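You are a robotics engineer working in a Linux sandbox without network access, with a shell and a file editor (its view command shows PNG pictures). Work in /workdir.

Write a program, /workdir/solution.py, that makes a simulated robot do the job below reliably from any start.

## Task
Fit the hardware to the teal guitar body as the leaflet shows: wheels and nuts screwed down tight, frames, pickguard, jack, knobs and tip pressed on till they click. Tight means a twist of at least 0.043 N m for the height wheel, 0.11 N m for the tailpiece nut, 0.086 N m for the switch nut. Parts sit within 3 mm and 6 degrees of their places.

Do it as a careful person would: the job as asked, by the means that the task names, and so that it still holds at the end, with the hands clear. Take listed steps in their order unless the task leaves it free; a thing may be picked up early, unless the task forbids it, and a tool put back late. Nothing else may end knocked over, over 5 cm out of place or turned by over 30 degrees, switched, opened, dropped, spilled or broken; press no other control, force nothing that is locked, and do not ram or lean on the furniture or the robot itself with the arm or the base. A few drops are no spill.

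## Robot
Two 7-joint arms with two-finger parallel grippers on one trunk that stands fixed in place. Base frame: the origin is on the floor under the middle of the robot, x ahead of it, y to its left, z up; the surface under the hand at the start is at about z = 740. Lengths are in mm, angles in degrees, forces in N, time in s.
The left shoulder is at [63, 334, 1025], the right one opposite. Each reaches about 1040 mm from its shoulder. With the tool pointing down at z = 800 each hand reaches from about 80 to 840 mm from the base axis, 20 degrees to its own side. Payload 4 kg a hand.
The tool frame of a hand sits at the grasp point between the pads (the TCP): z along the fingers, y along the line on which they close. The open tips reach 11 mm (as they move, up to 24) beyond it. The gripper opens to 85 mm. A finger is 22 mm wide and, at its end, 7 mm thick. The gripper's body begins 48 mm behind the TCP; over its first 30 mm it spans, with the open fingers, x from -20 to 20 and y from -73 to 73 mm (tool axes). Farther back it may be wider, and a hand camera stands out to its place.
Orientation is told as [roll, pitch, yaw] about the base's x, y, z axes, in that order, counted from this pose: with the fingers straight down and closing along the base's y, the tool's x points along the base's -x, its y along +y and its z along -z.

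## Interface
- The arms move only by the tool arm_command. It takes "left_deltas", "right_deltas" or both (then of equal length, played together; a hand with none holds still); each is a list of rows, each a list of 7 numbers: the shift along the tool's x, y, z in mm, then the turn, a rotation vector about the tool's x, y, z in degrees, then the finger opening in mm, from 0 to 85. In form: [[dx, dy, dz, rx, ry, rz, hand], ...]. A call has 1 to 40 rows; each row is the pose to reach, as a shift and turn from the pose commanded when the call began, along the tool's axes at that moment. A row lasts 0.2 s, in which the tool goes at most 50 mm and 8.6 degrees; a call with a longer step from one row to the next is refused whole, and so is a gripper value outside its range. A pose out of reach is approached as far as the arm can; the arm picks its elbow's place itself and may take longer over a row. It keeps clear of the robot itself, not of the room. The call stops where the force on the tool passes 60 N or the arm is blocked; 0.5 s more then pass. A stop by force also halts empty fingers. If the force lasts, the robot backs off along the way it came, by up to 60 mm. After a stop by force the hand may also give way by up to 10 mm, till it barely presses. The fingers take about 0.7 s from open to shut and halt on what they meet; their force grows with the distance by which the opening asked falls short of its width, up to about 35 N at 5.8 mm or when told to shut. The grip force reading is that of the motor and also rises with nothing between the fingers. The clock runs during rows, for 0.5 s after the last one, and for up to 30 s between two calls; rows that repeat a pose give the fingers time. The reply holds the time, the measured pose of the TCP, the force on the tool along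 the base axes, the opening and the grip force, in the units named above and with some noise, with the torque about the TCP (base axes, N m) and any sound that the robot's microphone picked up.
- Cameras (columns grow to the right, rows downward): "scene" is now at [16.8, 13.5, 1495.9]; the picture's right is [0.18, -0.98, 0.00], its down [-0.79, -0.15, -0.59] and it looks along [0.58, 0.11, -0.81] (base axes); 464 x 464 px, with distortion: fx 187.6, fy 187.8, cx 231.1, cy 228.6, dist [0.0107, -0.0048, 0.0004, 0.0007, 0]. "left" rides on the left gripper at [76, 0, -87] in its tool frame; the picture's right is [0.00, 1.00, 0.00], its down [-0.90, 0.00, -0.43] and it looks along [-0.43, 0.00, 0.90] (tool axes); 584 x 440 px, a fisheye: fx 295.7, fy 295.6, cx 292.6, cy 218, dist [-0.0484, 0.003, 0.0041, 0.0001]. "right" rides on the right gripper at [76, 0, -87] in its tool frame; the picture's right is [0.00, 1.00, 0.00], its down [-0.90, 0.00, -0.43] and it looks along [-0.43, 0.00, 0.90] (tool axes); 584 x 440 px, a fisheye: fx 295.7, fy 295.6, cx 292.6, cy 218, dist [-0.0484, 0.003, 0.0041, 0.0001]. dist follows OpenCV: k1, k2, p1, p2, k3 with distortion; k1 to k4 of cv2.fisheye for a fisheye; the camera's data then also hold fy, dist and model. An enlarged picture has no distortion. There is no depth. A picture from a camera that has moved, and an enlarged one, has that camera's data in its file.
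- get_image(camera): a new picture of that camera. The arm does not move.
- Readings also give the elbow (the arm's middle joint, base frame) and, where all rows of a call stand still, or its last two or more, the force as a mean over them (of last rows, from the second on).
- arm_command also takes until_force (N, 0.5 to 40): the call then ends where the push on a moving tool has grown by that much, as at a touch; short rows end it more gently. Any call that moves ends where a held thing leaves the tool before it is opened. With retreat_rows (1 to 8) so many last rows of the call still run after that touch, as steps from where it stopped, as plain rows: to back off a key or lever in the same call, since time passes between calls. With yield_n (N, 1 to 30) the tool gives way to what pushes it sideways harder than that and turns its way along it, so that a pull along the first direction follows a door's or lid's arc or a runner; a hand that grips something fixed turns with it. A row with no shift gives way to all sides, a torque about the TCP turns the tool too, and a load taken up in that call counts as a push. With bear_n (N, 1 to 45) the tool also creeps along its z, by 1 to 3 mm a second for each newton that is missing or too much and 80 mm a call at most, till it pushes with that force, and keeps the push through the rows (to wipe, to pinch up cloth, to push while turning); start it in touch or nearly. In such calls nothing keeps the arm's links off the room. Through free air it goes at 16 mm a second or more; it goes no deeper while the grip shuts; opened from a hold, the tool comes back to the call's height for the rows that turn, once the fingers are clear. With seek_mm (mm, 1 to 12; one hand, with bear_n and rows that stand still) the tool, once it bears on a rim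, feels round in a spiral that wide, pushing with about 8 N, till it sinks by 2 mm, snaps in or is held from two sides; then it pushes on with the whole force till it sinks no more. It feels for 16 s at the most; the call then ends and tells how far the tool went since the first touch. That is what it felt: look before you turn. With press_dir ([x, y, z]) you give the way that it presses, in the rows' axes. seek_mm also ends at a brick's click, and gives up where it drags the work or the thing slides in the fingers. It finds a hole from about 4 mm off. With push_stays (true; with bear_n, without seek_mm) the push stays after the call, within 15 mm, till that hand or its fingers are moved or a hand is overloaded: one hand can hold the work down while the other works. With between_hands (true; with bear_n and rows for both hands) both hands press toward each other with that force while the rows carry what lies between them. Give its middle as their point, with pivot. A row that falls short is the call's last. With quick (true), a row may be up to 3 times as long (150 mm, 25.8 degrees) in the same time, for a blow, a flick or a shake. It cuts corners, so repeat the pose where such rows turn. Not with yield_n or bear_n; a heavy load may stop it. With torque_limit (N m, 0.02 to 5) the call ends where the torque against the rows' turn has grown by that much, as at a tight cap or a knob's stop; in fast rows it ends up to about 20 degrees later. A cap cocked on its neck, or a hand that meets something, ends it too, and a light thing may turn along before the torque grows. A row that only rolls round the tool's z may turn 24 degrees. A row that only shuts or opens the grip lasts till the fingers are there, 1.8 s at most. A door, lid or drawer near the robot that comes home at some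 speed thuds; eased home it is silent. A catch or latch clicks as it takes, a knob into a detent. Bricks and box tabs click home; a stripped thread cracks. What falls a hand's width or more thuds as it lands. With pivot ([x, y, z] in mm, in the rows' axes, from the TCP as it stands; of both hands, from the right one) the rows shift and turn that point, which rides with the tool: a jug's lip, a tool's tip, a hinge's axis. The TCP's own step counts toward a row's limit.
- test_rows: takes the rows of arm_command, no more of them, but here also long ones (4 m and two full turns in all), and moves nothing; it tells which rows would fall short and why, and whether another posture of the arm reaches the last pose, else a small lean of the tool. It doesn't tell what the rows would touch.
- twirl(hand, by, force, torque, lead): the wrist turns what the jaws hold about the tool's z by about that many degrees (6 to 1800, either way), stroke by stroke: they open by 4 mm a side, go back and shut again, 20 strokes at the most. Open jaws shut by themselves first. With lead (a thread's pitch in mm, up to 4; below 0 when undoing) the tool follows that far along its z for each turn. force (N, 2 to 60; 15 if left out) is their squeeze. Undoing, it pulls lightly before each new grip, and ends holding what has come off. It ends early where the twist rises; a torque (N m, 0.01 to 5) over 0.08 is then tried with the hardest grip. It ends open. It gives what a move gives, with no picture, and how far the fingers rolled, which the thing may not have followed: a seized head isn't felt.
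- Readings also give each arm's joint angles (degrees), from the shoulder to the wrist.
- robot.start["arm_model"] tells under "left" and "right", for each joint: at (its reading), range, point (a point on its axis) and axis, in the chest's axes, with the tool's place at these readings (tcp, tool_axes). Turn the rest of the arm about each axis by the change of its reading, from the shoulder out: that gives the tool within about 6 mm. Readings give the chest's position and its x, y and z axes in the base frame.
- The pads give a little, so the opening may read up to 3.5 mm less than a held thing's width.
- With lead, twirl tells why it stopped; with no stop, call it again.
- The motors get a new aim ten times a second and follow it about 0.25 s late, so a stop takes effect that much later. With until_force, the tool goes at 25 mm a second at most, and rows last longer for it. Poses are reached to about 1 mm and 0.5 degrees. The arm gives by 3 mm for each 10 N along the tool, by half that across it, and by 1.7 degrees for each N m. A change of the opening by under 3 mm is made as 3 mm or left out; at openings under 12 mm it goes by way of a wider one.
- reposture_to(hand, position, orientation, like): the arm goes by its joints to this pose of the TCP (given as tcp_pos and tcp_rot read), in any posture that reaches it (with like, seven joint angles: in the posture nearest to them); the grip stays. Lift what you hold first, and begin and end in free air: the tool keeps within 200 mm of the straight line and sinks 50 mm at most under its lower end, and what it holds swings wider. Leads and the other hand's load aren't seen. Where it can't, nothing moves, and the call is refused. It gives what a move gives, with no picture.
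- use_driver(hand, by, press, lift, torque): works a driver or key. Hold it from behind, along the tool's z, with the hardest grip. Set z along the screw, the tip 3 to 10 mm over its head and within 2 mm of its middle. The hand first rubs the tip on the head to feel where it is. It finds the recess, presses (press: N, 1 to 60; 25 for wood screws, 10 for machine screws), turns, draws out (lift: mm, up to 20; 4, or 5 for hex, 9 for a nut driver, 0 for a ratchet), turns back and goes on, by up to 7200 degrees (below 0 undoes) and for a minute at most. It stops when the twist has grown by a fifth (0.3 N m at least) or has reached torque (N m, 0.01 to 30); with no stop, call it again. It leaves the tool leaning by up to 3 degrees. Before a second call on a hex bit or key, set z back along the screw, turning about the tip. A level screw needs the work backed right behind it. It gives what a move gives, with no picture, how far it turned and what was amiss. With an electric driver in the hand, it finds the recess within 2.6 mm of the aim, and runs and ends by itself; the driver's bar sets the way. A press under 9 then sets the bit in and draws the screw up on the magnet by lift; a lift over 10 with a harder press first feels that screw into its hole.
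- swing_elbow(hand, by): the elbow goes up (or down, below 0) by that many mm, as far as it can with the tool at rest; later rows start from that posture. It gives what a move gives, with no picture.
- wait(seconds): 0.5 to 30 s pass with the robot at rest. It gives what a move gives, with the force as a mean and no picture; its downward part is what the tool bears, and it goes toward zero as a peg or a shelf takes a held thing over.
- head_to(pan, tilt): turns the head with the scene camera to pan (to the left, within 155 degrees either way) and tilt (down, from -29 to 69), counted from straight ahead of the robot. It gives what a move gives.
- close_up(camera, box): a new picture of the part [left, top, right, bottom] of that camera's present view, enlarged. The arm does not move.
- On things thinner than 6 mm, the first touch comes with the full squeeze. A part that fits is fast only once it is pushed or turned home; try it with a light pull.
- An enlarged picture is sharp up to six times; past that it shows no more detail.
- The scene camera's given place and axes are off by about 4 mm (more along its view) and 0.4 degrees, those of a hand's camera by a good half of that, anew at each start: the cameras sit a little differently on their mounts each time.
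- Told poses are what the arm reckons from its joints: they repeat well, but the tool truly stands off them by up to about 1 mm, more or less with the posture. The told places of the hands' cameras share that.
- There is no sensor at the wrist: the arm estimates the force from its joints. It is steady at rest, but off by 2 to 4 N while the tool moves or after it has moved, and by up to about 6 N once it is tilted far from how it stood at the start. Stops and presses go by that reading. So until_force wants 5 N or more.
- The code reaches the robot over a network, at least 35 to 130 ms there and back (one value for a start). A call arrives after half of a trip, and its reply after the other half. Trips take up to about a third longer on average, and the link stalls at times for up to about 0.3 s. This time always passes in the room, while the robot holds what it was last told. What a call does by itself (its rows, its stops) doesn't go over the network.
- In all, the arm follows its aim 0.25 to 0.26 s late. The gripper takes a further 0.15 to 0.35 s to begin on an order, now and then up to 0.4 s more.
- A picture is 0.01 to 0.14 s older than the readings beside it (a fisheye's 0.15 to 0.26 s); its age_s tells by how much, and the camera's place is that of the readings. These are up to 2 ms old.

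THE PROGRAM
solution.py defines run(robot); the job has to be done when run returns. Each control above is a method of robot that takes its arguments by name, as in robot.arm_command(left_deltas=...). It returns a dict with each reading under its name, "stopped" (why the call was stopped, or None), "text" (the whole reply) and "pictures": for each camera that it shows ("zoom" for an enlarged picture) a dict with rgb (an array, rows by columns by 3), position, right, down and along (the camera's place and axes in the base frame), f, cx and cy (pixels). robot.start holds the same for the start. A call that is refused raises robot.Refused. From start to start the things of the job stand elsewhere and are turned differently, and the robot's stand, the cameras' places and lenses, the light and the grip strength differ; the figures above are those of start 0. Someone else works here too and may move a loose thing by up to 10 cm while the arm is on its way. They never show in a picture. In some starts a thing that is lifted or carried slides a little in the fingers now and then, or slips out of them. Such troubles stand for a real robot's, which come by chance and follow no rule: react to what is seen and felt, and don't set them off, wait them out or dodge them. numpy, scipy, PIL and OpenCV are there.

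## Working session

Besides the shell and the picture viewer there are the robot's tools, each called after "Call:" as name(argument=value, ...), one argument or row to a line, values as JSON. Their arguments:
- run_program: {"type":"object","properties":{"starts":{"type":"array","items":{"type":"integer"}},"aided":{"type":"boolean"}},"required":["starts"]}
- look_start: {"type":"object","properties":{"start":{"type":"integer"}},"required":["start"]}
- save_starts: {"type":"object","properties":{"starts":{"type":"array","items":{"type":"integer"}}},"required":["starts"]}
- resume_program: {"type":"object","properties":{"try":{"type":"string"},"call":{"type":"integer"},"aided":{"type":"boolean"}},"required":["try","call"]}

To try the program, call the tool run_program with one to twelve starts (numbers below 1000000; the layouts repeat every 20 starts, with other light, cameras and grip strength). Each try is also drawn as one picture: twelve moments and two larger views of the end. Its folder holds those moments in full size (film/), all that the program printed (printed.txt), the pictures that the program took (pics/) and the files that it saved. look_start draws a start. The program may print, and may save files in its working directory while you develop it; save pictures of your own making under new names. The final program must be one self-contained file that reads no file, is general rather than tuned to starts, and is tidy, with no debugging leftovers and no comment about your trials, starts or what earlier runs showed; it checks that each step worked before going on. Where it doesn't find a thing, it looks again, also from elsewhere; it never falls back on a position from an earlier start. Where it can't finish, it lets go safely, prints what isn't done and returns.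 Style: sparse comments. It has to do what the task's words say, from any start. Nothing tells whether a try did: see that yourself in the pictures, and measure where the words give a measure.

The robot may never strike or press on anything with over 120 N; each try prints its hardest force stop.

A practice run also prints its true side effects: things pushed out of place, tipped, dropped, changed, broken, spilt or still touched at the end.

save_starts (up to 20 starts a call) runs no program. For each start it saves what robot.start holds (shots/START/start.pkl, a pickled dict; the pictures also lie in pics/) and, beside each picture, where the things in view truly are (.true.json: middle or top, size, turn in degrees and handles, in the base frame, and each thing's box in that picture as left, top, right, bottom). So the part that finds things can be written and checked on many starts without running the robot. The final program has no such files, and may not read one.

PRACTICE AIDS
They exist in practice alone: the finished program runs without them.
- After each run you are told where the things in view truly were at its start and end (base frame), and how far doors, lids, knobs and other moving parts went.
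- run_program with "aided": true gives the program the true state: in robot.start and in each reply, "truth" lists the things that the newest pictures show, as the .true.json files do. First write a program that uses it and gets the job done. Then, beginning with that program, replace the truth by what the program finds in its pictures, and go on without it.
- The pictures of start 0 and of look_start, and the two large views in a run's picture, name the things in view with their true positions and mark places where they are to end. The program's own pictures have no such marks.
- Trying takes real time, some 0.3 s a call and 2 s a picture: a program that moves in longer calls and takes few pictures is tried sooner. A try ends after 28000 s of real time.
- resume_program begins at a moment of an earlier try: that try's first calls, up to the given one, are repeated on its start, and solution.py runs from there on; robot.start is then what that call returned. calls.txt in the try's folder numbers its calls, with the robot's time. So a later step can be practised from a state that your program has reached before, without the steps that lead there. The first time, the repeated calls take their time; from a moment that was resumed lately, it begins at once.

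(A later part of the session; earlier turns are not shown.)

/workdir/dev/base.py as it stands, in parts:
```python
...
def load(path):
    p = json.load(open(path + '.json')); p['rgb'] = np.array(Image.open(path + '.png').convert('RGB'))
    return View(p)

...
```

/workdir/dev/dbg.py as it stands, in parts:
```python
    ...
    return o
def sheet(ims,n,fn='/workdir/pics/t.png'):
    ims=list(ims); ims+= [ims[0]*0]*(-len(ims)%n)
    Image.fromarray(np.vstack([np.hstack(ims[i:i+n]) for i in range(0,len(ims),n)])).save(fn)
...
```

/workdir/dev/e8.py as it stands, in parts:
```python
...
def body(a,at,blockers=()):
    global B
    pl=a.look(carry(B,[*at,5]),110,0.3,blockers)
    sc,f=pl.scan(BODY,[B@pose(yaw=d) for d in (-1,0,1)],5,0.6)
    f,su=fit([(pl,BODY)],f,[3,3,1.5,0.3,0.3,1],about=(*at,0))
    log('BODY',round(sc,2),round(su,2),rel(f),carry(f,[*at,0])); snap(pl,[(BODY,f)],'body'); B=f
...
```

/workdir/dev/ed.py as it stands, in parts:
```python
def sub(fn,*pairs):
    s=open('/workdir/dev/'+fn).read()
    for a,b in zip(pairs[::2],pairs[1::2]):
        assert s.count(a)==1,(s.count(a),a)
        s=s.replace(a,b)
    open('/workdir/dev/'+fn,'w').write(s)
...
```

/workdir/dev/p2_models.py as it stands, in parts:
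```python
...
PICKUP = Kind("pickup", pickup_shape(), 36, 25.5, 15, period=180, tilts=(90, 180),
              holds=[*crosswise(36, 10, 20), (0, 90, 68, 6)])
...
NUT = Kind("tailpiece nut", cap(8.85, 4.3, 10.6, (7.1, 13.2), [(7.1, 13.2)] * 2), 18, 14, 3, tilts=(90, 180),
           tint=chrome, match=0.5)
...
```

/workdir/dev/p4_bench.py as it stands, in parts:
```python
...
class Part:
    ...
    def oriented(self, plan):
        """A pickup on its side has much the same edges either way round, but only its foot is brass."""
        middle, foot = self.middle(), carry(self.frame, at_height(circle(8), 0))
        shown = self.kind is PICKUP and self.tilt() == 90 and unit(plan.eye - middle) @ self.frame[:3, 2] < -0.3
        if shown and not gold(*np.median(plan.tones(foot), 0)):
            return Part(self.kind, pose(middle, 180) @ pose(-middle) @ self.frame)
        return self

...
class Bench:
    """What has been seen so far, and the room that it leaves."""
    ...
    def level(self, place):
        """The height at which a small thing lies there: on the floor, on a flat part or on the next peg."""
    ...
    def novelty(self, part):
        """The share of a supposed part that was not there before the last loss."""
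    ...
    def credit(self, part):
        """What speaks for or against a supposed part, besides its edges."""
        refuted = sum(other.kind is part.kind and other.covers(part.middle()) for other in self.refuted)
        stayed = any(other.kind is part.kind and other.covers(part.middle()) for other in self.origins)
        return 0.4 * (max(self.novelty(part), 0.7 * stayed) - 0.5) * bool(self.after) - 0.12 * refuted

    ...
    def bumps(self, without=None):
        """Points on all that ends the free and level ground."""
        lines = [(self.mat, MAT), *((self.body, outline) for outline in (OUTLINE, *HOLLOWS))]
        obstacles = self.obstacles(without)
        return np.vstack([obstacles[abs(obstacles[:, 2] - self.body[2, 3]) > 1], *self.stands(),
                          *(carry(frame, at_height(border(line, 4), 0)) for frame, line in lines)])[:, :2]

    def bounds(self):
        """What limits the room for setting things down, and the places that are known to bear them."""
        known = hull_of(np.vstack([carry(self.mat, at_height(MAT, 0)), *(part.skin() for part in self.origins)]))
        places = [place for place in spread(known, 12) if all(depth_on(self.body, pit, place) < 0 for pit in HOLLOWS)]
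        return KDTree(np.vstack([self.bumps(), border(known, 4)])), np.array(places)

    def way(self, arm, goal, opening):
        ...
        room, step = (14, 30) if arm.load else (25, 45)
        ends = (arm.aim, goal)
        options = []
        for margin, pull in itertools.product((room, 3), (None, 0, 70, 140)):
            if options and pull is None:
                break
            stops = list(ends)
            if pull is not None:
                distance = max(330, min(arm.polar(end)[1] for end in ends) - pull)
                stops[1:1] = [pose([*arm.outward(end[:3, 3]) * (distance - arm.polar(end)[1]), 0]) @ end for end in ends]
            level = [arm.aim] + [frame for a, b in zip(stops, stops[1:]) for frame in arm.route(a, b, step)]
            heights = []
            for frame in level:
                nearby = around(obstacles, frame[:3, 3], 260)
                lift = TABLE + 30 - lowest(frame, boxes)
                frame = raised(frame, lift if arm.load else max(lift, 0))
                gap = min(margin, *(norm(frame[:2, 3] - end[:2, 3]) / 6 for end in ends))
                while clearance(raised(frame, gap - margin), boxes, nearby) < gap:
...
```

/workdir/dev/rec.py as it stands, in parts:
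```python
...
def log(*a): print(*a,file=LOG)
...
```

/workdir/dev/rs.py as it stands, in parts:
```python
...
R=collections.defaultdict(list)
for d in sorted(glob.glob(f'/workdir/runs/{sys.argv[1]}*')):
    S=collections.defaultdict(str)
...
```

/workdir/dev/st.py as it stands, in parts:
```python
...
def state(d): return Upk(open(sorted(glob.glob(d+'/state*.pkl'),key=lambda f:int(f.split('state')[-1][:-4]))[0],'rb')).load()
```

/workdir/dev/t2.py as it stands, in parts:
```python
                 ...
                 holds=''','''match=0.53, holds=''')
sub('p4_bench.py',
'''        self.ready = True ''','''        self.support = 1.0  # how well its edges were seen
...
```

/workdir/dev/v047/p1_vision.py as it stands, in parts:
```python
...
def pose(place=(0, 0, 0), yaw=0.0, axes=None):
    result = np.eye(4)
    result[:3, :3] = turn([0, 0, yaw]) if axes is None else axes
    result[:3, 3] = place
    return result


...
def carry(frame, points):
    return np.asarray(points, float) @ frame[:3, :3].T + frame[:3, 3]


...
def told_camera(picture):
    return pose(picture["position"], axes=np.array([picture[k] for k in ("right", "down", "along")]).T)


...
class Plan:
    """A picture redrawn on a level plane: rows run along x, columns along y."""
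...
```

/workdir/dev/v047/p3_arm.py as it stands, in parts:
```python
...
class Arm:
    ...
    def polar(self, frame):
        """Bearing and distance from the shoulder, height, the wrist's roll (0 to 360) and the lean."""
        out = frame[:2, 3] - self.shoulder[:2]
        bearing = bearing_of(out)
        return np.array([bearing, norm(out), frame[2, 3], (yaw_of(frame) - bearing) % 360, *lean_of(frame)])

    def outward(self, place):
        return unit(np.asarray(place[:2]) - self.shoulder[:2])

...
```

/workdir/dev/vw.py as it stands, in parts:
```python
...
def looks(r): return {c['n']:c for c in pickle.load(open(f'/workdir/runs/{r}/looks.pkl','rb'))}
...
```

```bash
cd /workdir/dev; cat > /tmp/e.py <<'EOF'
from ed import *
sub('p4_bench.py','''                distance = max(330, min(arm.polar(end)[1] for end in ends) - pull)
                stops[1:1] = [pose([*arm.outward(end[:3, 3]) * (distance - arm.polar(end)[1]), 0]) @ end for end in ends]''','''                radius = max(330, min(arm.polar(end)[1] for end in ends) - pull)
                stops[1:1] = [pose([*arm.outward(end[:3, 3]) * (radius - arm.polar(end)[1]), 0]) @ end for end in ends]''')
EOF
PYTHONPATH=. python3 /tmp/e.py; cat st.py; cat > /tmp/f.py <<'EOF'
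exec(open('/workdir/dev/st.py').read())
d='/workdir/runs/047_start164'
L=pickle.load(open(d+'/looks.pkl','rb')); G=[c for c in L if c['tag']=='glance']
def plan_of(c): return Plan(un(c['pic']),*c['args'])
b=Bench(); b.__dict__.update(state(d)[0]); b.before=[plan_of(G[0]),plan_of(G[3])]; b.after=plan_of(G[-1])
print([(p.kind.name,round(b.novelty(p),2),round(b.credit(p),2)) for p in b.origins])
print([(p.kind.name,round(b.novelty(Part(p.kind,b.body@p.frame)),2)) for p in b.fitted])
print([b.novelty(Part(NUT,b.body@pose([x,80,-44]))) for x in (160,180,200,220,-170)])
b.fitted=b.fitted[:4]; print(b.level(carry(b.body,[-41,50,0])),b.level(carry(b.body,[-80,50,0])),len(b.bumps()),b.bounds()[1].shape)
L=pickle.load(open('/workdir/runs/047_start166/looks.pkl','rb'))
for c in L:
    if c['n'] in (357,399,338) and c['tag']=='examine': p=Part(PICKUP,c['fits'][-1][1]); print(c['n'],p.oriented(plan_of(c)) is p)
EOF
python3 /tmp/f.py; timeout 550 python3 fake.py 1 7 107 2>&1 | tail -30 | cut -c1-120
```

```text
import os,sys,glob
os.chdir('/workdir/dev')
for f in ('p1_vision','p2_models','p3_arm','p4_bench','p5_job','dbg'): exec(compile(open(f+'.py').read(),f+'.py','exec'))
class Upk(pickle.Unpickler):
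    def persistent_load(s,p):
        k=[k for k in KINDS if k.name==p[1]][0]
        return k if p[0]=='kind' else Part(k,np.array(p[2]))
def state(d): return Upk(open(sorted(glob.glob(d+'/state*.pkl'),key=lambda f:int(f.split('state')[-1][:-4]))[0],'rb')).load()
[('pickup frame', np.float64(0.92), np.float64(0.17)), ('pickup', np.float64(0.78), np.float64(0.11)), ('pickup', np.float64(0.8), np.float64(0.12)), ('jack', np.float64(0.93), np.float64(0.17)), ('switch nut', np.float64(0.84), np.float64(0.13)), ('pickguard', np.float64(0.95), np.float64(0.18)), ('pickup frame', np.float64(0.94), np.float64(0.18)), ('switch ring', np.float64(0.79), np.float64(0.11)), ('switch tip', np.float64(1.0), np.float64(0.2)), ('tailpiece', np.float64(0.89), np.float64(0.16)), ('knob', np.float64(0.71), np.float64(0.09)), ('knob', np.float64(0.71), np.float64(0.09)), ('knob', np.float64(0.79), np.float64(0.11)), ('knob', np.float64(0.74), np.float64(0.1)), ('height wheel', np.float64(0.72), np.float64(0.09)), ('tailpiece nut', np.float64(0.75), np.float64(0.1)), ('tailpiece nut', np.float64(0.74), np.float64(0.1)), ('control plate', np.float64(0.94), np.float64(0.18)), ('bridge', np.float64(0.82), np.float64(0.13)), ('height wheel', np.float64(0.68), 0.08)]
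[]
[0.6, 0.6, np.float64(0.10714285714285714), np.float64(0.047619047619047616), np.float64(0.19047619047619047)]
787.0 787.0 7312 (3305, 2)
338 True
357 False
399 True
     lay tilt 90 moved 31 z 749
     lay tilt 0 moved 42 z 740
     lay tilt 0 moved 39 z 740
     lay tilt 90 moved 24 z 758
   pickup right dist 333 cost 20 tilt 3 w 68 along -0
     lay tilt 90 moved 31 z 758
   pickup right dist 484 cost 16 tilt 0 w 68 along 0
     lay tilt 90 moved 18 z 758
   pickup right dist 373 cost 11 tilt 45 w 68 along 0
     lay tilt 0 moved 50 z 740
   pickup right dist 478 cost 20 tilt 0 w 25 along 0
     lay tilt 90 moved 24 z 758
     lay tilt 0 moved 34 z 740
     lay tilt 90 moved 55 z 763
   pickup frame right dist 780 cost 22 tilt 21 w 8 along -9
     lay tilt 90 moved 293 z 763
     lay tilt 0 moved 266 z 743
     lay tilt 90 moved 39 z 749
     lay tilt 90 moved 31 z 749
     lay tilt 0 moved 39 z 740
     lay tilt 0 moved 57 z 740
   knob left dist 490 cost 15 tilt 51 w 19 along -0
     lay tilt 0 moved 37 z 740
   knob left dist 590 cost 16 tilt 0 w 19 along 0
     lay tilt 90 moved 29 z 749
     lay tilt 0 moved 39 z 740
   switch nut left dist 858 cost 10 tilt 33 w 20 along -0
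     lay tilt 0 moved 429 z 787
     lay tilt 0 moved 51 z 740
107 20 sim 1513 cpu 30
```

```bash
cd /workdir/dev; cat > final.sh <<'EOF'
#!/bin/sh
cd /workdir/dev; cat p1_vision.py p2_models.py p3_arm.py p4_bench.py p5_job.py > ../solution.py; (cd /tmp && python3 /workdir/solution.py)
EOF
chmod +x final.sh; ./final.sh; python3 -m pyflakes ../solution.py 2>&1 | head; grep -n -B3 -A1 "^# -----" ../solution.py | head -50; mkdir -p v049; cp p[1-5]*.py v049
```

```text
python3.13: No module named pyflakes
8-from scipy.spatial import ConvexHull, KDTree
9-from scipy.spatial.transform import Rotation
10-
11:# ---------------------------------------------------------------- geometry
12-
--
229-        return np.vstack([self.corners(), *(at_height(spread(top[:, :2], 5), top[0, 2]) for top in tops)])
230-
231-
232:# ---------------------------------------------------------------- pictures
233-
--
401-    return frame, weights * (abs(gaps - rows @ change) < 2 * scale) @ facing / (facing.sum(0) + 1)
402-
403-
404:# ---------------------------------------------------------------- the kit
405-# A part's frame sits at the middle of its foot, x along its length. The body's frame sits on its
--
721-KINDS = list(dict.fromkeys(site.kind for site in STEPS))
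722-
723-
724:# ---------------------------------------------------------------- the arms
725-
--
910-
911-
912-
913:# ---------------------------------------------------------------- the bench
914-
--
1186-                best = cheapest_first([best, (cost, hold, width, opening)])[0]
1187-        return best
1188-
1189:# ---------------------------------------------------------------- looking
1190-
--
1419-            part.trust += 0.2
1420-
1421-
1422:# ---------------------------------------------------------------- the job
1423-
```

Call:
run_program(
  starts=[1000,1001,1002,1003,1004,1005,1006,1007,1008,1009,1010,1011],
)

```text
start 1000: the program ran to its end; ended at 1783 s after 865 calls; force stops 0; side effects: none; picture: runs/049_start1000/film.png
truly, at the start (base frame, mm): cream pickup middle [462.0, -229.0, 753.0], turned -96.0 degrees; black pickup middle [444.0, -316.0, 753.0], turned -84.0 degrees; guitar bridge middle [613.0, 357.0, 747.0], turned -91.0 degrees; tailpiece middle [621.0, 493.0, 748.0], turned 108.0 degrees; control plate middle [723.0, 450.0, 753.0], turned -79.0 degrees; switch ring middle [721.0, -400.0, 753.0], turned -97.0 degrees; pickup frame middle [642.0, -228.0, 744.0], turned -104.0 degrees; pickup frame middle [647.0, -310.0, 744.0], turned -99.0 degrees; height wheel middle [505.0, 376.0, 744.0], turned 57.0 degrees; tailpiece nut middle [435.0, 623.0, 747.0], turned -80.0 degrees; height wheel middle [765.0, 323.0, 744.0], turned 90.0 degrees; tailpiece nut middle [576.0, 556.0, 747.0], turned -78.0 degrees; gold dome knob middle [441.0, 389.0, 749.0], turned 102.0 degrees; gold dome knob middle [491.0, 487.0, 749.0], turned 94.0 degrees; gold dome knob middle [527.0, 561.0, 749.0], turned 73.0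 degrees; gold dome knob middle [541.0, 327.0, 749.0], turned 147.0 degrees
truly, at the end (base frame, mm): cream pickup middle [597.0, 32.0, 788.0], turned -89.0 degrees; black pickup middle [598.0, -54.0, 788.0], turned -90.0 degrees; guitar bridge middle [598.0, 82.0, 804.0], turned -90.0 degrees; tailpiece middle [598.0, 132.0, 798.0], turned 90.0 degrees; control plate middle [495.0, 158.0, 788.0], turned -90.0 degrees; switch ring middle [686.0, -65.0, 788.0], turned -67.0 degrees; pickup frame middle [598.0, -54.0, 791.0], turned -90.0 degrees; pickup frame middle [598.0, 32.0, 791.0], turned -90.0 degrees; height wheel middle [561.0, 82.0, 793.0], turned 14.0 degrees; tailpiece nut middle [557.0, 132.0, 803.0], turned -145.0 degrees; height wheel middle [635.0, 82.0, 793.0], turned 60.0 degrees; tailpiece nut middle [639.0, 132.0, 803.0], turned -137.0 degrees; gold dome knob middle [495.0, 179.0, 799.0], turned 73.0 degrees; gold dome knob middle [495.0, 135.0, 799.0], turned 48.0 degrees; gold dome knob middle [495.0, 91.0, 799.0], turned 14.0 degrees; gold dome knob middle [495.0, 223.0, 799.0], turned 132.0 degrees
All the hardware is fitted.

start 1001: the program ran to its end; ended at 1526 s after 731 calls; force stops 0; side effects: none; picture: runs/049_start1001/film.png
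truly, at the start (base frame, mm): cream pickup middle [382.0, -163.0, 753.0], turned 17.0 degrees; black pickup middle [422.0, -289.0, 753.0], turned 85.0 degrees; guitar bridge middle [398.0, 530.0, 747.0], turned 119.0 degrees; tailpiece middle [569.0, 462.0, 748.0], turned -4.0 degrees; control plate middle [641.0, 501.0, 753.0], turned -105.0 degrees; switch ring middle [765.0, -245.0, 753.0], turned -127.0 degrees; pickup frame middle [858.0, -148.0, 744.0], turned -109.0 degrees; pickup frame middle [553.0, -182.0, 744.0], turned -117.0 degrees; height wheel middle [384.0, 383.0, 744.0], turned -93.0 degrees; tailpiece nut middle [450.0, 612.0, 747.0], turned 21.0 degrees; height wheel middle [526.0, 458.0, 744.0], turned 136.0 degrees; tailpiece nut middle [446.0, 417.0, 747.0], turned -5.0 degrees; gold dome knob middle [352.0, 143.0, 749.0], turned 48.0 degrees; gold dome knob middle [738.0, 539.0, 749.0], turned -1.0 degrees; gold dome knob middle [508.0, 373.0, 749.0], turned -39.0 degrees; gold dome knob middle [496.0, 530.0, 749.0], turned -70.0 degrees
truly, at the end (base frame, mm): cream pickup middle [548.0, 82.0, 788.0], turned 90.0 degrees; black pickup middle [547.0, -4.0, 788.0], turned 90.0 degrees; guitar bridge middle [548.0, 132.0, 804.0], turned 90.0 degrees; tailpiece middle [548.0, 182.0, 798.0], turned -90.0 degrees; control plate middle [445.0, 207.0, 788.0], turned 90.0 degrees; switch ring middle [636.0, -15.0, 788.0], turned -98.0 degrees; pickup frame middle [548.0, -4.0, 791.0], turned -90.0 degrees; pickup frame middle [548.0, 82.0, 791.0], turned -90.0 degrees; height wheel middle [585.0, 132.0, 793.0], turned -122.0 degrees; tailpiece nut middle [507.0, 182.0, 803.0], turned -53.0 degrees; height wheel middle [511.0, 132.0, 793.0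], turned 90.0 degrees; tailpiece nut middle [589.0, 182.0, 803.0], turned -48.0 degrees; gold dome knob middle [445.0, 274.0, 799.0], turned 64.0 degrees; gold dome knob middle [445.0, 230.0, 799.0], turned -47.0 degrees; gold dome knob middle [445.0, 186.0, 799.0], turned -69.0 degrees; gold dome knob middle [445.0, 142.0, 799.0], turned -130.0 degrees
All the hardware is fitted.

start 1002: the program ran to its end; ended at 1571 s after 737 calls; force stops 0; side effects: none; picture: runs/049_start1002/film.png
truly, at the start (base frame, mm): cream pickup middle [394.0, -153.0, 753.0], turned 103.0 degrees; black pickup middle [314.0, -163.0, 753.0], turned 163.0 degrees; guitar bridge middle [427.0, 664.0, 747.0], turned 69.0 degrees; tailpiece middle [454.0, 434.0, 748.0], turned -89.0 degrees; control plate middle [623.0, 504.0, 753.0], turned -79.0 degrees; switch ring middle [652.0, -286.0, 753.0], turned -58.0 degrees; pickup frame middle [542.0, -153.0, 744.0], turned 168.0 degrees; pickup frame middle [502.0, -285.0, 744.0], turned -168.0 degrees; height wheel middle [388.0, 532.0, 744.0], turned 175.0 degrees; tailpiece nut middle [826.0, 481.0, 747.0], turned -49.0 degrees; height wheel middle [332.0, 560.0, 744.0], turned -41.0 degrees; tailpiece nut middle [343.0, 495.0, 747.0], turned -35.0 degrees; gold dome knob middle [556.0, 632.0, 749.0], turned 133.0 degrees; gold dome knob middle [307.0, 333.0, 749.0], turned -11.0 degrees; gold dome knob middle [422.0, 479.0, 749.0], turned 112.0 degrees; gold dome knob middle [484.0, 593.0, 749.0], turned 31.0 degrees
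truly, at the end (base frame, mm): cream pickup middle [498.0, 132.0, 788.0], turned 90.0 degrees; black pickup middle [497.0, 46.0, 788.0], turned 90.0 degrees; guitar bridge middle [498.0, 183.0, 804.0], turned 90.0 degrees; tailpiece middle [498.0, 233.0, 798.0], turned -90.0 degrees; control plate middle [395.0, 258.0, 788.0], turned -90.0 degrees; switch ring middle [585.0, 35.0, 788.0], turned -29.0 degrees; pickup frame middle [498.0, 47.0, 791.0], turned 91.0 degrees; pickup frame middle [498.0, 133.0, 791.0], turned -90.0 degrees; height wheel middle [461.0, 183.0, 793.0], turned 116.0 degrees; tailpiece nut middle [539.0, 233.0, 803.0], turned -79.0 degrees; height wheel middle [535.0, 183.0, 793.0], turned -100.0 degrees; tailpiece nut middle [457.0, 233.0, 803.0], turned -95.0 degrees; gold dome knob middle [395.0, 280.0, 799.0], turned 88.0 degrees; gold dome knob middle [395.0, 324.0, 799.0], turned -11.0 degrees; gold dome knob middle [395.0, 236.0, 799.0], turned 67.0 degrees; gold dome knob middle [395.0, 192.0, 799.0], turned -29.0 degrees
All the hardware is fitted.

start 1003: the program ran to its end; ended at 1688 s after 816 calls; force stops 0; side effects: none; picture: runs/049_start1003/film.png
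truly, at the start (base frame, mm): cream pickup middle [480.0, -395.0, 753.0], turned 135.0 degrees; black pickup middle [337.0, -293.0, 753.0], turned 63.0 degrees; guitar bridge middle [374.0, 490.0, 747.0], turned 69.0 degrees; tailpiece middle [419.0, 352.0, 748.0], turned 79.0 degrees; control plate middle [581.0, 397.0, 753.0], turned -93.0 degrees; switch ring middle [560.0, -381.0, 753.0], turned -78.0 degrees; pickup frame middle [461.0, -233.0, 744.0], turned -78.0 degrees; pickup frame middle [445.0, -315.0, 744.0], turned -96.0 degrees; height wheel middle [315.0, 572.0, 744.0], turned -128.0 degrees; tailpiece nut middle [514.0, 595.0, 747.0], turned -146.0 degrees; height wheel middle [258.0, 483.0, 744.0], turned -81.0 degrees; tailpiece nut middle [512.0, 341.0, 747.0], turned 155.0 degrees; gold dome knob middle [295.0, 333.0, 749.0], turned 122.0 degrees; gold dome knob middle [482.0, 539.0, 749.0], turned 152.0 degrees; gold dome knob middle [293.0, 619.0, 749.0], turned 76.0 degrees; gold dome knob middle [515.0, 424.0, 749.0], turned 103.0 degrees
truly, at the end (base frame, mm): cream pickup middle [448.0, 32.0, 788.0], turned 90.0 degrees; black pickup middle [449.0, -54.0, 788.0], turned 90.0 degrees; guitar bridge middle [448.0, 82.0, 804.0], turned 90.0 degrees; tailpiece middle [449.0, 132.0, 798.0], turned 89.0 degrees; control plate middle [345.0, 158.0, 788.0], turned 90.0 degrees; switch ring middle [536.0, -65.0, 788.0], turned -35.0 degrees; pickup frame middle [448.0, -54.0, 791.0], turned -90.0 degrees; pickup frame middle [448.0, 32.0, 791.0], turned -91.0 degrees; height wheel middle [411.0, 82.0, 793.0], turned 157.0 degrees; tailpiece nut middle [407.0, 132.0, 803.0], turned 125.0 degrees; gold dome knob middle [345.0, 224.0,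 799.0], turned 106.0 degrees; gold dome knob middle [345.0, 92.0, 799.0], turned 92.0 degrees; gold dome knob middle [345.0, 180.0, 799.0], turned -15.0 degrees; gold dome knob middle [345.0, 136.0, 799.0], turned 59.0 degrees; switch nut middle [536.0, -65.0, 793.0], turned -82.0 degrees; switch tip middle [536.0, -65.0, 810.0], turned 160.0 degrees
All the hardware is fitted.

start 1004: the program ran to its end; ended at 1565 s after 760 calls; force stops 0; side effects: none; picture: runs/049_start1004/film.png
truly, at the start (base frame, mm): cream pickup middle [534.0, -241.0, 753.0], turned -105.0 degrees; black pickup middle [352.0, -306.0, 753.0], turned -90.0 degrees; guitar bridge middle [756.0, 437.0, 747.0], turned -98.0 degrees; tailpiece middle [514.0, 571.0, 748.0], turned 143.0 degrees; control plate middle [616.0, 451.0, 753.0], turned -92.0 degrees; switch ring middle [667.0, -321.0, 753.0], turned -68.0 degrees; pickup frame middle [399.0, -214.0, 744.0], turned 123.0 degrees; pickup frame middle [821.0, -224.0, 744.0], turned -73.0 degrees; height wheel middle [717.0, 386.0, 744.0], turned -73.0 degrees; tailpiece nut middle [347.0, 629.0, 747.0], turned 163.0 degrees; height wheel middle [541.0, 425.0, 744.0], turned -157.0 degrees; tailpiece nut middle [519.0, 487.0, 747.0], turned 101.0 degrees; gold dome knob middle [396.0, 487.0, 749.0], turned 138.0 degrees; gold dome knob middle [422.0, 578.0, 749.0], turned -155.0 degrees; gold dome knob middle [459.0, 404.0, 749.0], turned 133.0 degrees; gold dome knob middle [367.0, 440.0, 749.0], turned 96.0 degrees
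truly, at the end (base frame, mm): cream pickup middle [498.0, 81.0, 788.0], turned -90.0 degrees; black pickup middle [497.0, -4.0, 788.0], turned -90.0 degrees; guitar bridge middle [497.0, 132.0, 804.0], turned -91.0 degrees; tailpiece middle [498.0, 182.0, 798.0], turned 90.0 degrees; control plate middle [395.0, 208.0, 788.0], turned 90.0 degrees; switch ring middle [585.0, -14.0, 788.0], turned -37.0 degrees; pickup frame middle [498.0, 82.0, 791.0], turned 90.0 degrees; pickup frame middle [498.0, -4.0, 791.0], turned -90.0 degrees; height wheel middle [535.0, 132.0, 793.0], turned -103.0 degrees; tailpiece nut middle [457.0, 182.0, 803.0], turned 74.0 degrees; height wheel middle [461.0, 132.0, 793.0], turned 159.0 degrees; tailpiece nut middle [539.0, 182.0, 803.0], turned 41.0 degrees; gold dome knob middle [395.0, 186.0, 799.0], turned 78.0 degrees; gold dome knob middle [395.0, 142.0, 799.0], turned 130.0 degrees; gold dome knob middle [395.0, 230.0, 799.0], turned 103.0 degrees; gold dome knob middle [395.0, 274.0, 799.0], turned 63.0 degrees
All the hardware is fitted.

start 1005: the program ran to its end; ended at 1517 s after 751 calls; force stops 0; side effects: none; picture: runs/049_start1005/film.png
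truly, at the start (base frame, mm): cream pickup middle [522.0, -189.0, 753.0], turned -27.0 degrees; black pickup middle [378.0, -188.0, 753.0], turned 128.0 degrees; guitar bridge middle [399.0, 473.0, 747.0], turned 173.0 degrees; tailpiece middle [441.0, 637.0, 748.0], turned 73.0 degrees; control plate middle [577.0, 449.0, 753.0], turned -92.0 degrees; switch ring middle [675.0, -329.0, 753.0], turned -81.0 degrees; pickup frame middle [748.0, -274.0, 744.0], turned -15.0 degrees; pickup frame middle [505.0, -315.0, 744.0], turned 100.0 degrees; height wheel middle [456.0, 579.0, 744.0], turned -81.0 degrees; tailpiece nut middle [745.0, 527.0, 747.0], turned -82.0 degrees; height wheel middle [637.0, 392.0, 744.0], turned 98.0 degrees; tailpiece nut middle [455.0, 423.0, 747.0], turned 141.0 degrees; gold dome knob middle [706.0, 328.0, 749.0], turned 173.0 degrees; gold dome knob middle [507.0, 507.0, 749.0], turned 55.0 degrees; gold dome knob middle [464.0, 511.0, 749.0], turned -89.0 degrees; gold dome knob middle [351.0, 479.0, 749.0], turned 44.0 degrees
truly, at the end (base frame, mm): cream pickup middle [498.0, 82.0, 788.0], turned -90.0 degrees; black pickup middle [498.0, -4.0, 788.0], turned 91.0 degrees; guitar bridge middle [498.0, 132.0, 804.0], turned 90.0 degrees; tailpiece middle [498.0, 182.0, 798.0], turned 90.0 degrees; control plate middle [395.0, 208.0, 788.0], turned 90.0 degrees; switch ring middle [586.0, -16.0, 788.0], turned -46.0 degrees; pickup frame middle [498.0, -4.0, 791.0], turned 90.0 degrees; pickup frame middle [498.0, 82.0, 791.0], turned 90.0 degrees; height wheel middle [461.0, 132.0, 793.0], turned -141.0 degrees; tailpiece nut middle [539.0, 182.0, 803.0], turned -170.0 degrees; height wheel middle [535.0, 132.0, 793.0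], turned 68.0 degrees; tailpiece nut middle [457.0, 182.0, 803.0], turned 82.0 degrees; gold dome knob middle [395.0, 230.0, 799.0], turned 162.0 degrees; gold dome knob middle [395.0, 186.0, 799.0], turned 10.0 degrees; gold dome knob middle [395.0, 142.0, 799.0], turned -150.0 degrees; gold dome knob middle [395.0, 274.0, 799.0], turned 0.0 degrees
All the hardware is fitted.

start 1006: the program ran to its end; ended at 1535 s after 739 calls; force stops 0; side effects: none; picture: runs/049_start1006/film.png
truly, at the start (base frame, mm): cream pickup middle [460.0, -331.0, 753.0], turned -85.0 degrees; black pickup middle [467.0, -446.0, 753.0], turned -86.0 degrees; guitar bridge middle [653.0, 434.0, 747.0], turned -150.0 degrees; tailpiece middle [556.0, 354.0, 748.0], turned 63.0 degrees; control plate middle [723.0, 296.0, 753.0], turned -90.0 degrees; switch ring middle [708.0, -491.0, 753.0], turned -111.0 degrees; pickup frame middle [636.0, -341.0, 744.0], turned -32.0 degrees; pickup frame middle [612.0, -464.0, 744.0], turned -155.0 degrees; height wheel middle [534.0, 236.0, 744.0], turned -16.0 degrees; tailpiece nut middle [429.0, 513.0, 747.0], turned -76.0 degrees; height wheel middle [788.0, 230.0, 744.0], turned -175.0 degrees; tailpiece nut middle [418.0, 362.0, 747.0], turned 172.0 degrees; gold dome knob middle [646.0, 258.0, 749.0], turned 43.0 degrees; gold dome knob middle [526.0, 438.0, 749.0], turned -3.0 degrees; gold dome knob middle [464.0, 292.0, 749.0], turned -54.0 degrees; gold dome knob middle [424.0, 408.0, 749.0], turned 15.0 degrees
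truly, at the end (base frame, mm): cream pickup middle [598.0, -67.0, 788.0], turned -90.0 degrees; black pickup middle [598.0, -153.0, 788.0], turned -90.0 degrees; guitar bridge middle [599.0, -17.0, 804.0], turned 90.0 degrees; tailpiece middle [599.0, 32.0, 798.0], turned 90.0 degrees; control plate middle [495.0, 58.0, 788.0], turned 90.0 degrees; switch ring middle [687.0, -165.0, 788.0], turned -82.0 degrees; pickup frame middle [598.0, -154.0, 791.0], turned -90.0 degrees; pickup frame middle [598.0, -68.0, 791.0], turned -90.0 degrees; height wheel middle [561.0, -18.0, 793.0], turned -46.0 degrees; tailpiece nut middle [557.0, 32.0, 803.0], turned -158.0 degrees; height wheel middle [635.0, -18.0, 793.0], turned 155.0 degrees; tailpiece nut middle [639.0, 32.0, 803.0], turned 93.0 degrees; gold dome knob middle [495.0, 124.0, 799.0], turned 13.0 degrees; gold dome knob middle [495.0, 36.0, 799.0], turned -48.0 degrees; gold dome knob middle [495.0, 80.0, 799.0], turned -83.0 degrees; gold dome knob middle [495.0, -8.0, 799.0], turned -45.0 degrees
All the hardware is fitted.

start 1007: the program ran to its end; ended at 1840 s after 901 calls; force stops 0; side effects: none; picture: runs/049_start1007/film.png
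truly, at the start (base frame, mm): cream pickup middle [543.0, -269.0, 753.0], turned -90.0 degrees; black pickup middle [418.0, -351.0, 753.0], turned -173.0 degrees; guitar bridge middle [637.0, 395.0, 747.0], turned -57.0 degrees; tailpiece middle [647.0, 494.0, 748.0], turned -16.0 degrees; control plate middle [748.0, 387.0, 753.0], turned -102.0 degrees; switch ring middle [719.0, -421.0, 753.0], turned -76.0 degrees; pickup frame middle [849.0, -384.0, 744.0], turned 13.0 degrees; pickup frame middle [574.0, -404.0, 744.0], turned 94.0 degrees; height wheel middle [436.0, 310.0, 744.0], turned 50.0 degrees; tailpiece nut middle [505.0, 466.0, 747.0], turned 33.0 degrees; height wheel middle [511.0, 510.0, 744.0], turned -153.0 degrees; tailpiece nut middle [573.0, 503.0, 747.0], turned -166.0 degrees; gold dome knob middle [479.0, 382.0, 749.0], turned -29.0 degrees; gold dome knob middle [403.0, 259.0, 749.0], turned 60.0 degrees; gold dome knob middle [661.0, 296.0, 749.0], turned -88.0 degrees; gold dome knob middle [557.0, 315.0, 749.0], turned -134.0 degrees
truly, at the end (base frame, mm): cream pickup middle [598.0, -17.0, 788.0], turned -90.0 degrees; black pickup middle [598.0, -104.0, 788.0], turned -90.0 degrees; guitar bridge middle [597.0, 32.0, 804.0], turned -90.0 degrees; tailpiece middle [598.0, 83.0, 798.0], turned -90.0 degrees; control plate middle [495.0, 108.0, 788.0], turned 90.0 degrees; switch ring middle [686.0, -114.0, 788.0], turned -47.0 degrees; pickup frame middle [598.0, -104.0, 791.0], turned 90.0 degrees; pickup frame middle [598.0, -18.0, 791.0], turned 90.0 degrees; height wheel middle [635.0, 33.0, 793.0], turned 17.0 degrees; tailpiece nut middle [557.0, 82.0, 803.0], turned -45.0 degrees; height wheel middle [561.0, 32.0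, 793.0], turned 147.0 degrees; tailpiece nut middle [639.0, 83.0, 803.0], turned 132.0 degrees; gold dome knob middle [495.0, 42.0, 799.0], turned -74.0 degrees; gold dome knob middle [495.0, 174.0, 799.0], turned -41.0 degrees; gold dome knob middle [495.0, 130.0, 799.0], turned -118.0 degrees; gold dome knob middle [495.0, 86.0, 799.0], turned -164.0 degrees
All the hardware is fitted.

start 1008: the program ran to its end; ended at 1621 s after 784 calls; force stops 0; side effects: none; picture: runs/049_start1008/film.png
truly, at the start (base frame, mm): cream pickup middle [465.0, -269.0, 753.0], turned -175.0 degrees; black pickup middle [399.0, -387.0, 753.0], turned -114.0 degrees; guitar bridge middle [686.0, 512.0, 747.0], turned -126.0 degrees; tailpiece middle [506.0, 328.0, 748.0], turned 0.0 degrees; control plate middle [778.0, 292.0, 753.0], turned -94.0 degrees; switch ring middle [742.0, -410.0, 753.0], turned -65.0 degrees; pickup frame middle [553.0, -289.0, 744.0], turned -92.0 degrees; pickup frame middle [516.0, -388.0, 744.0], turned -87.0 degrees; height wheel middle [580.0, 359.0, 744.0], turned -113.0 degrees; tailpiece nut middle [498.0, 500.0, 747.0], turned -36.0 degrees; height wheel middle [409.0, 576.0, 744.0], turned -171.0 degrees; tailpiece nut middle [430.0, 400.0, 747.0], turned -179.0 degrees; gold dome knob middle [480.0, 428.0, 749.0], turned -90.0 degrees; gold dome knob middle [445.0, 315.0, 749.0], turned 175.0 degrees; gold dome knob middle [597.0, 404.0, 749.0], turned -109.0 degrees; gold dome knob middle [374.0, 282.0, 749.0], turned -149.0 degrees
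truly, at the end (base frame, mm): cream pickup middle [549.0, -18.0, 788.0], turned -90.0 degrees; black pickup middle [549.0, -103.0, 788.0], turned -90.0 degrees; guitar bridge middle [548.0, 33.0, 804.0], turned -90.0 degrees; tailpiece middle [549.0, 82.0, 798.0], turned -90.0 degrees; control plate middle [445.0, 108.0, 788.0], turned 90.0 degrees; switch ring middle [636.0, -115.0, 788.0], turned -36.0 degrees; pickup frame middle [548.0, -104.0, 791.0], turned -90.0 degrees; pickup frame middle [548.0, -18.0, 791.0], turned -90.0 degrees; tailpiece nut middle [507.0, 82.0, 803.0], turned -113.0 degrees; tailpiece nut middle [589.0, 82.0, 803.0], turned 120.0 degrees; gold dome knob middle [445.0, 42.0, 799.0], turned -150.0 degrees; gold dome knob middle [445.0, 86.0, 799.0], turned 148.0 degrees; gold dome knob middle [445.0, 130.0, 799.0], turned -154.0 degrees; gold dome knob middle [445.0, 174.0, 799.0], turned -164.0 degrees; switch nut middle [636.0, -115.0, 793.0], turned 141.0 degrees; switch tip middle [636.0, -115.0, 810.0], turned -116.0 degrees
All the hardware is fitted.

start 1009: the program ran to its end; ended at 1549 s after 746 calls; force stops 0; side effects: none; picture: runs/049_start1009/film.png
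truly, at the start (base frame, mm): cream pickup middle [415.0, -266.0, 753.0], turned -179.0 degrees; black pickup middle [345.0, -253.0, 753.0], turned -176.0 degrees; guitar bridge middle [479.0, 604.0, 747.0], turned -7.0 degrees; tailpiece middle [357.0, 528.0, 748.0], turned -85.0 degrees; control plate middle [621.0, 502.0, 753.0], turned -60.0 degrees; switch ring middle [712.0, -206.0, 753.0], turned -109.0 degrees; pickup frame middle [490.0, -162.0, 744.0], turned -87.0 degrees; pickup frame middle [521.0, -245.0, 744.0], turned -60.0 degrees; height wheel middle [535.0, 591.0, 744.0], turned 116.0 degrees; tailpiece nut middle [486.0, 531.0, 747.0], turned -169.0 degrees; height wheel middle [363.0, 476.0, 744.0], turned -100.0 degrees; tailpiece nut middle [354.0, 438.0, 747.0], turned 107.0 degrees; gold dome knob middle [710.0, 544.0, 749.0], turned -86.0 degrees; gold dome knob middle [528.0, 408.0, 749.0], turned 31.0 degrees; gold dome knob middle [445.0, 454.0, 749.0], turned -117.0 degrees; gold dome knob middle [401.0, 429.0, 749.0], turned -146.0 degrees
truly, at the end (base frame, mm): cream pickup middle [498.0, 83.0, 788.0], turned -90.0 degrees; black pickup middle [498.0, -3.0, 788.0], turned -90.0 degrees; guitar bridge middle [497.0, 133.0, 804.0], turned -90.0 degrees; tailpiece middle [498.0, 182.0, 798.0], turned -90.0 degrees; control plate middle [395.0, 207.0, 788.0], turned -90.0 degrees; switch ring middle [587.0, -15.0, 788.0], turned -69.0 degrees; pickup frame middle [498.0, -4.0, 791.0], turned -90.0 degrees; pickup frame middle [498.0, 82.0, 791.0], turned -90.0 degrees; height wheel middle [461.0, 132.0, 793.0], turned 55.0 degrees; tailpiece nut middle [457.0, 182.0, 803.0], turned 126.0 degrees; height wheel middle [535.0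, 132.0, 793.0], turned -145.0 degrees; tailpiece nut middle [539.0, 182.0, 803.0], turned 11.0 degrees; gold dome knob middle [395.0, 230.0, 799.0], turned -132.0 degrees; gold dome knob middle [395.0, 186.0, 799.0], turned -14.0 degrees; gold dome knob middle [395.0, 142.0, 799.0], turned -176.0 degrees; gold dome knob middle [395.0, 274.0, 799.0], turned -177.0 degrees
All the hardware is fitted.

start 1010: the program ran to its end; ended at 1633 s after 826 calls; force stops 0; side effects: none; picture: runs/049_start1010/film.png
truly, at the start (base frame, mm): cream pickup middle [378.0, -263.0, 753.0], turned 29.0 degrees; black pickup middle [478.0, -282.0, 753.0], turned -120.0 degrees; guitar bridge middle [417.0, 509.0, 747.0], turned 1.0 degrees; tailpiece middle [521.0, 359.0, 748.0], turned -148.0 degrees; control plate middle [675.0, 369.0, 753.0], turned -89.0 degrees; switch ring middle [590.0, -443.0, 753.0], turned -90.0 degrees; pickup frame middle [505.0, -388.0, 744.0], turned 73.0 degrees; pickup frame middle [577.0, -283.0, 744.0], turned -21.0 degrees; height wheel middle [597.0, 316.0, 744.0], turned -52.0 degrees; tailpiece nut middle [726.0, 336.0, 747.0], turned 48.0 degrees; height wheel middle [467.0, 472.0, 744.0], turned -108.0 degrees; tailpiece nut middle [538.0, 491.0, 747.0], turned -71.0 degrees; gold dome knob middle [442.0, 361.0, 749.0], turned -105.0 degrees; gold dome knob middle [620.0, 510.0, 749.0], turned 62.0 degrees; gold dome knob middle [439.0, 318.0, 749.0], turned 8.0 degrees; gold dome knob middle [619.0, 370.0, 749.0], turned 116.0 degrees
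truly, at the end (base frame, mm): cream pickup middle [549.0, -17.0, 788.0], turned 91.0 degrees; black pickup middle [549.0, -103.0, 788.0], turned -90.0 degrees; guitar bridge middle [548.0, 32.0, 804.0], turned -90.0 degrees; tailpiece middle [548.0, 82.0, 798.0], turned -90.0 degrees; control plate middle [445.0, 108.0, 788.0], turned 90.0 degrees; switch ring middle [636.0, -114.0, 788.0], turned -46.0 degrees; pickup frame middle [548.0, -18.0, 791.0], turned 91.0 degrees; pickup frame middle [548.0, -104.0, 791.0], turned -90.0 degrees; height wheel middle [585.0, 32.0, 793.0], turned -82.0 degrees; tailpiece nut middle [589.0, 82.0, 803.0], turned 3.0 degrees; height wheel middle [511.0, 32.0, 793.0], turned -167.0 degrees; tailpiece nut middle [507.0, 82.0, 803.0], turned -146.0 degrees; gold dome knob middle [445.0, 42.0, 799.0], turned -151.0 degrees; gold dome knob middle [445.0, 86.0, 799.0], turned 20.0 degrees; gold dome knob middle [445.0, 130.0, 799.0], turned -23.0 degrees; gold dome knob middle [445.0, 174.0, 799.0], turned 89.0 degrees
All the hardware is fitted.

start 1011: the program ran to its end; ended at 1748 s after 858 calls; force stops 0; side effects: none; picture: runs/049_start1011/film.png
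truly, at the start (base frame, mm): cream pickup middle [519.0, -201.0, 753.0], turned 170.0 degrees; black pickup middle [429.0, -209.0, 753.0], turned 35.0 degrees; guitar bridge middle [505.0, 492.0, 747.0], turned -159.0 degrees; tailpiece middle [513.0, 610.0, 748.0], turned -44.0 degrees; control plate middle [734.0, 473.0, 753.0], turned -89.0 degrees; switch ring middle [710.0, -326.0, 753.0], turned -100.0 degrees; pickup frame middle [830.0, -246.0, 744.0], turned 102.0 degrees; pickup frame middle [615.0, -309.0, 744.0], turned -113.0 degrees; height wheel middle [596.0, 494.0, 744.0], turned -168.0 degrees; tailpiece nut middle [811.0, 321.0, 747.0], turned -148.0 degrees; height wheel middle [645.0, 420.0, 744.0], turned -154.0 degrees; tailpiece nut middle [617.0, 364.0, 747.0], turned 160.0 degrees; gold dome knob middle [786.0, 437.0, 749.0], turned 42.0 degrees; gold dome knob middle [558.0, 439.0, 749.0], turned -106.0 degrees; gold dome knob middle [406.0, 582.0, 749.0], turned 10.0 degrees; gold dome knob middle [635.0, 619.0, 749.0], turned -30.0 degrees
truly, at the end (base frame, mm): cream pickup middle [598.0, 82.0, 788.0], turned 90.0 degrees; black pickup middle [598.0, -5.0, 788.0], turned 90.0 degrees; guitar bridge middle [597.0, 132.0, 804.0], turned 91.0 degrees; tailpiece middle [598.0, 182.0, 798.0], turned -90.0 degrees; control plate middle [495.0, 207.0, 788.0], turned -90.0 degrees; switch ring middle [686.0, -14.0, 788.0], turned -72.0 degrees; pickup frame middle [598.0, -4.0, 791.0], turned 90.0 degrees; pickup frame middle [598.0, 82.0, 791.0], turned -90.0 degrees; height wheel middle [561.0, 132.0, 793.0], turned 166.0 degrees; tailpiece nut middle [639.0, 182.0, 803.0], turned 150.0 degrees; height wheel middle [635.0, 132.0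, 793.0], turned -179.0 degrees; tailpiece nut middle [557.0, 182.0, 803.0], turned 101.0 degrees; gold dome knob middle [495.0, 229.0, 799.0], turned 44.0 degrees; gold dome knob middle [495.0, 141.0, 799.0], turned -136.0 degrees; gold dome knob middle [495.0, 273.0, 799.0], turned -104.0 degrees; gold dome knob middle [495.0, 185.0, 799.0], turned -74.0 degrees
All the hardware is fitted.
```

```bash
cd /workdir; cat dev/v049/p[1-5]*.py | cmp - solution.py && echo same; ls runs/049_start1000 runs/049_start1000/film; ls runs/049_start1000/pics | wc -l; ls runs/049_start1000/pics | tail -4; sed -n '100,104p' runs/049_start1000/calls.txt | cut -c1-420; grep -c -i "snap\|click" runs/049*/calls.txt
```

```text
same
runs/049_start1000:
calls.txt
film
film.png
pics
printed.txt
solution.py

runs/049_start1000/film:
00_0s.png
01_62s.png
02_137s.png
03_264s.png
04_473s.png
05_655s.png
06_827s.png
07_1046s.png
08_1330s.png
09_1483s.png
10_1645s.png
11_1783s.png
464
909_zoom.json
909_zoom.png
919_zoom.json
919_zoom.png
100 136.9 s get_image
101 137.0 s close_up
102 142.4 s arm_command
103 143.5 s wait
104 143.6 s close_up
runs/049_start1000/calls.txt:0
runs/049_start1001/calls.txt:0
runs/049_start1002/calls.txt:0
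runs/049_start1003/calls.txt:0
runs/049_start1004/calls.txt:0
runs/049_start1005/calls.txt:0
runs/049_start1006/calls.txt:0
runs/049_start1007/calls.txt:0
runs/049_start1008/calls.txt:0
runs/049_start1009/calls.txt:0
runs/049_start1010/calls.txt:0
runs/049_start1011/calls.txt:0
```

View /workdir/runs/049_start1007/film.png

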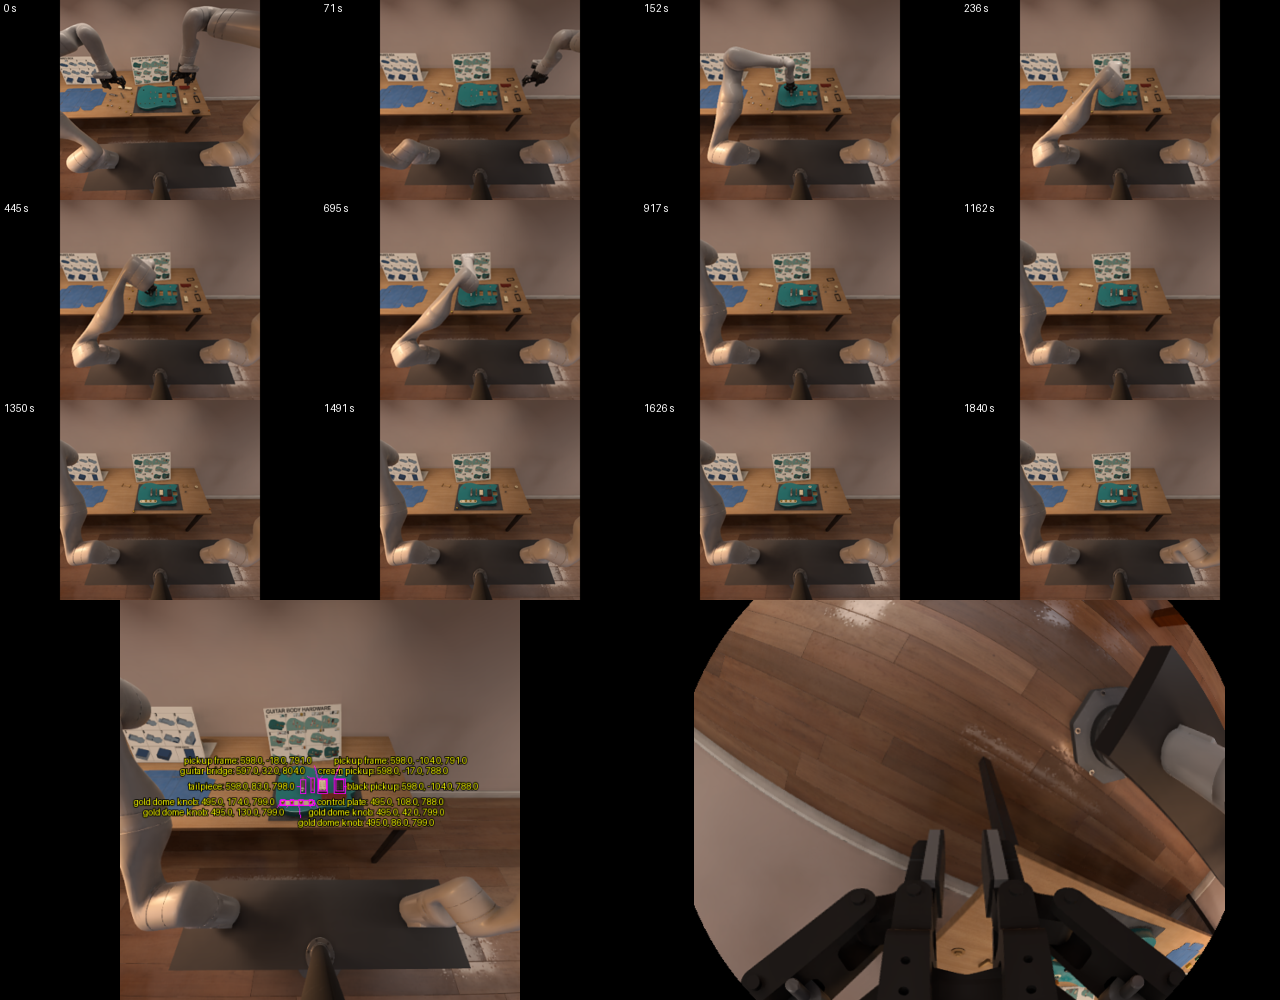

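```bash
cd /workdir/dev; cat > ends.py <<'EOF'
# ends.py RUN : last head view of the body and last hand close-up of each try
import glob,json,sys,cv2,numpy as np
ims=[]
for d in sorted(glob.glob(f'/workdir/runs/{sys.argv[1]}*')):
    fs=sorted(glob.glob(d+'/pics/*_zoom.json'),key=lambda f:int(f.split('/')[-1].split('_')[0]))
    J=[(f,json.load(open(f))) for f in fs]; H=[f for f,j in J if j['position'][2]>1400]
    im=cv2.imread(H[-1][:-4]+'png'); b,g,r=np.log(im.astype(float)+14).transpose(2,0,1)
    n,lab,st,c=cv2.connectedComponentsWithStats(np.uint8((g-r>.3)&(g-b>-.15))); x,y,w,h,_=st[1+np.argmax(st[1:,4])]
    a=cv2.resize(cv2.getRectSubPix(im,(int(w*1.1),int(w*1.1*.75)),(float(x+w/2),float(y+h/2))),(380,285),interpolation=cv2.INTER_CUBIC)
    z=cv2.resize(cv2.imread(fs[-1][:-4]+'png'),(285,285))[:,45:-45]
    t=np.hstack([a,z]); cv2.putText(t,d.split('start')[1],(4,18),0,.6,(0,255,255),2); ims.append(t); print(d.split('start')[1],len(H),end='; ')
ims+=[ims[0]*0]*(-len(ims)%3)
cv2.imwrite('/workdir/pics/t.png',np.vstack([np.hstack(ims[i:i+3]) for i in range(0,len(ims),3)]))
EOF
python3 ends.py 049
```

```text
1000 24; 1001 23; 1002 23; 1003 23; 1004 23; 1005 23; 1006 23; 1007 26; 1008 23; 1009 24; 1010 22; 1011 22; 
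```

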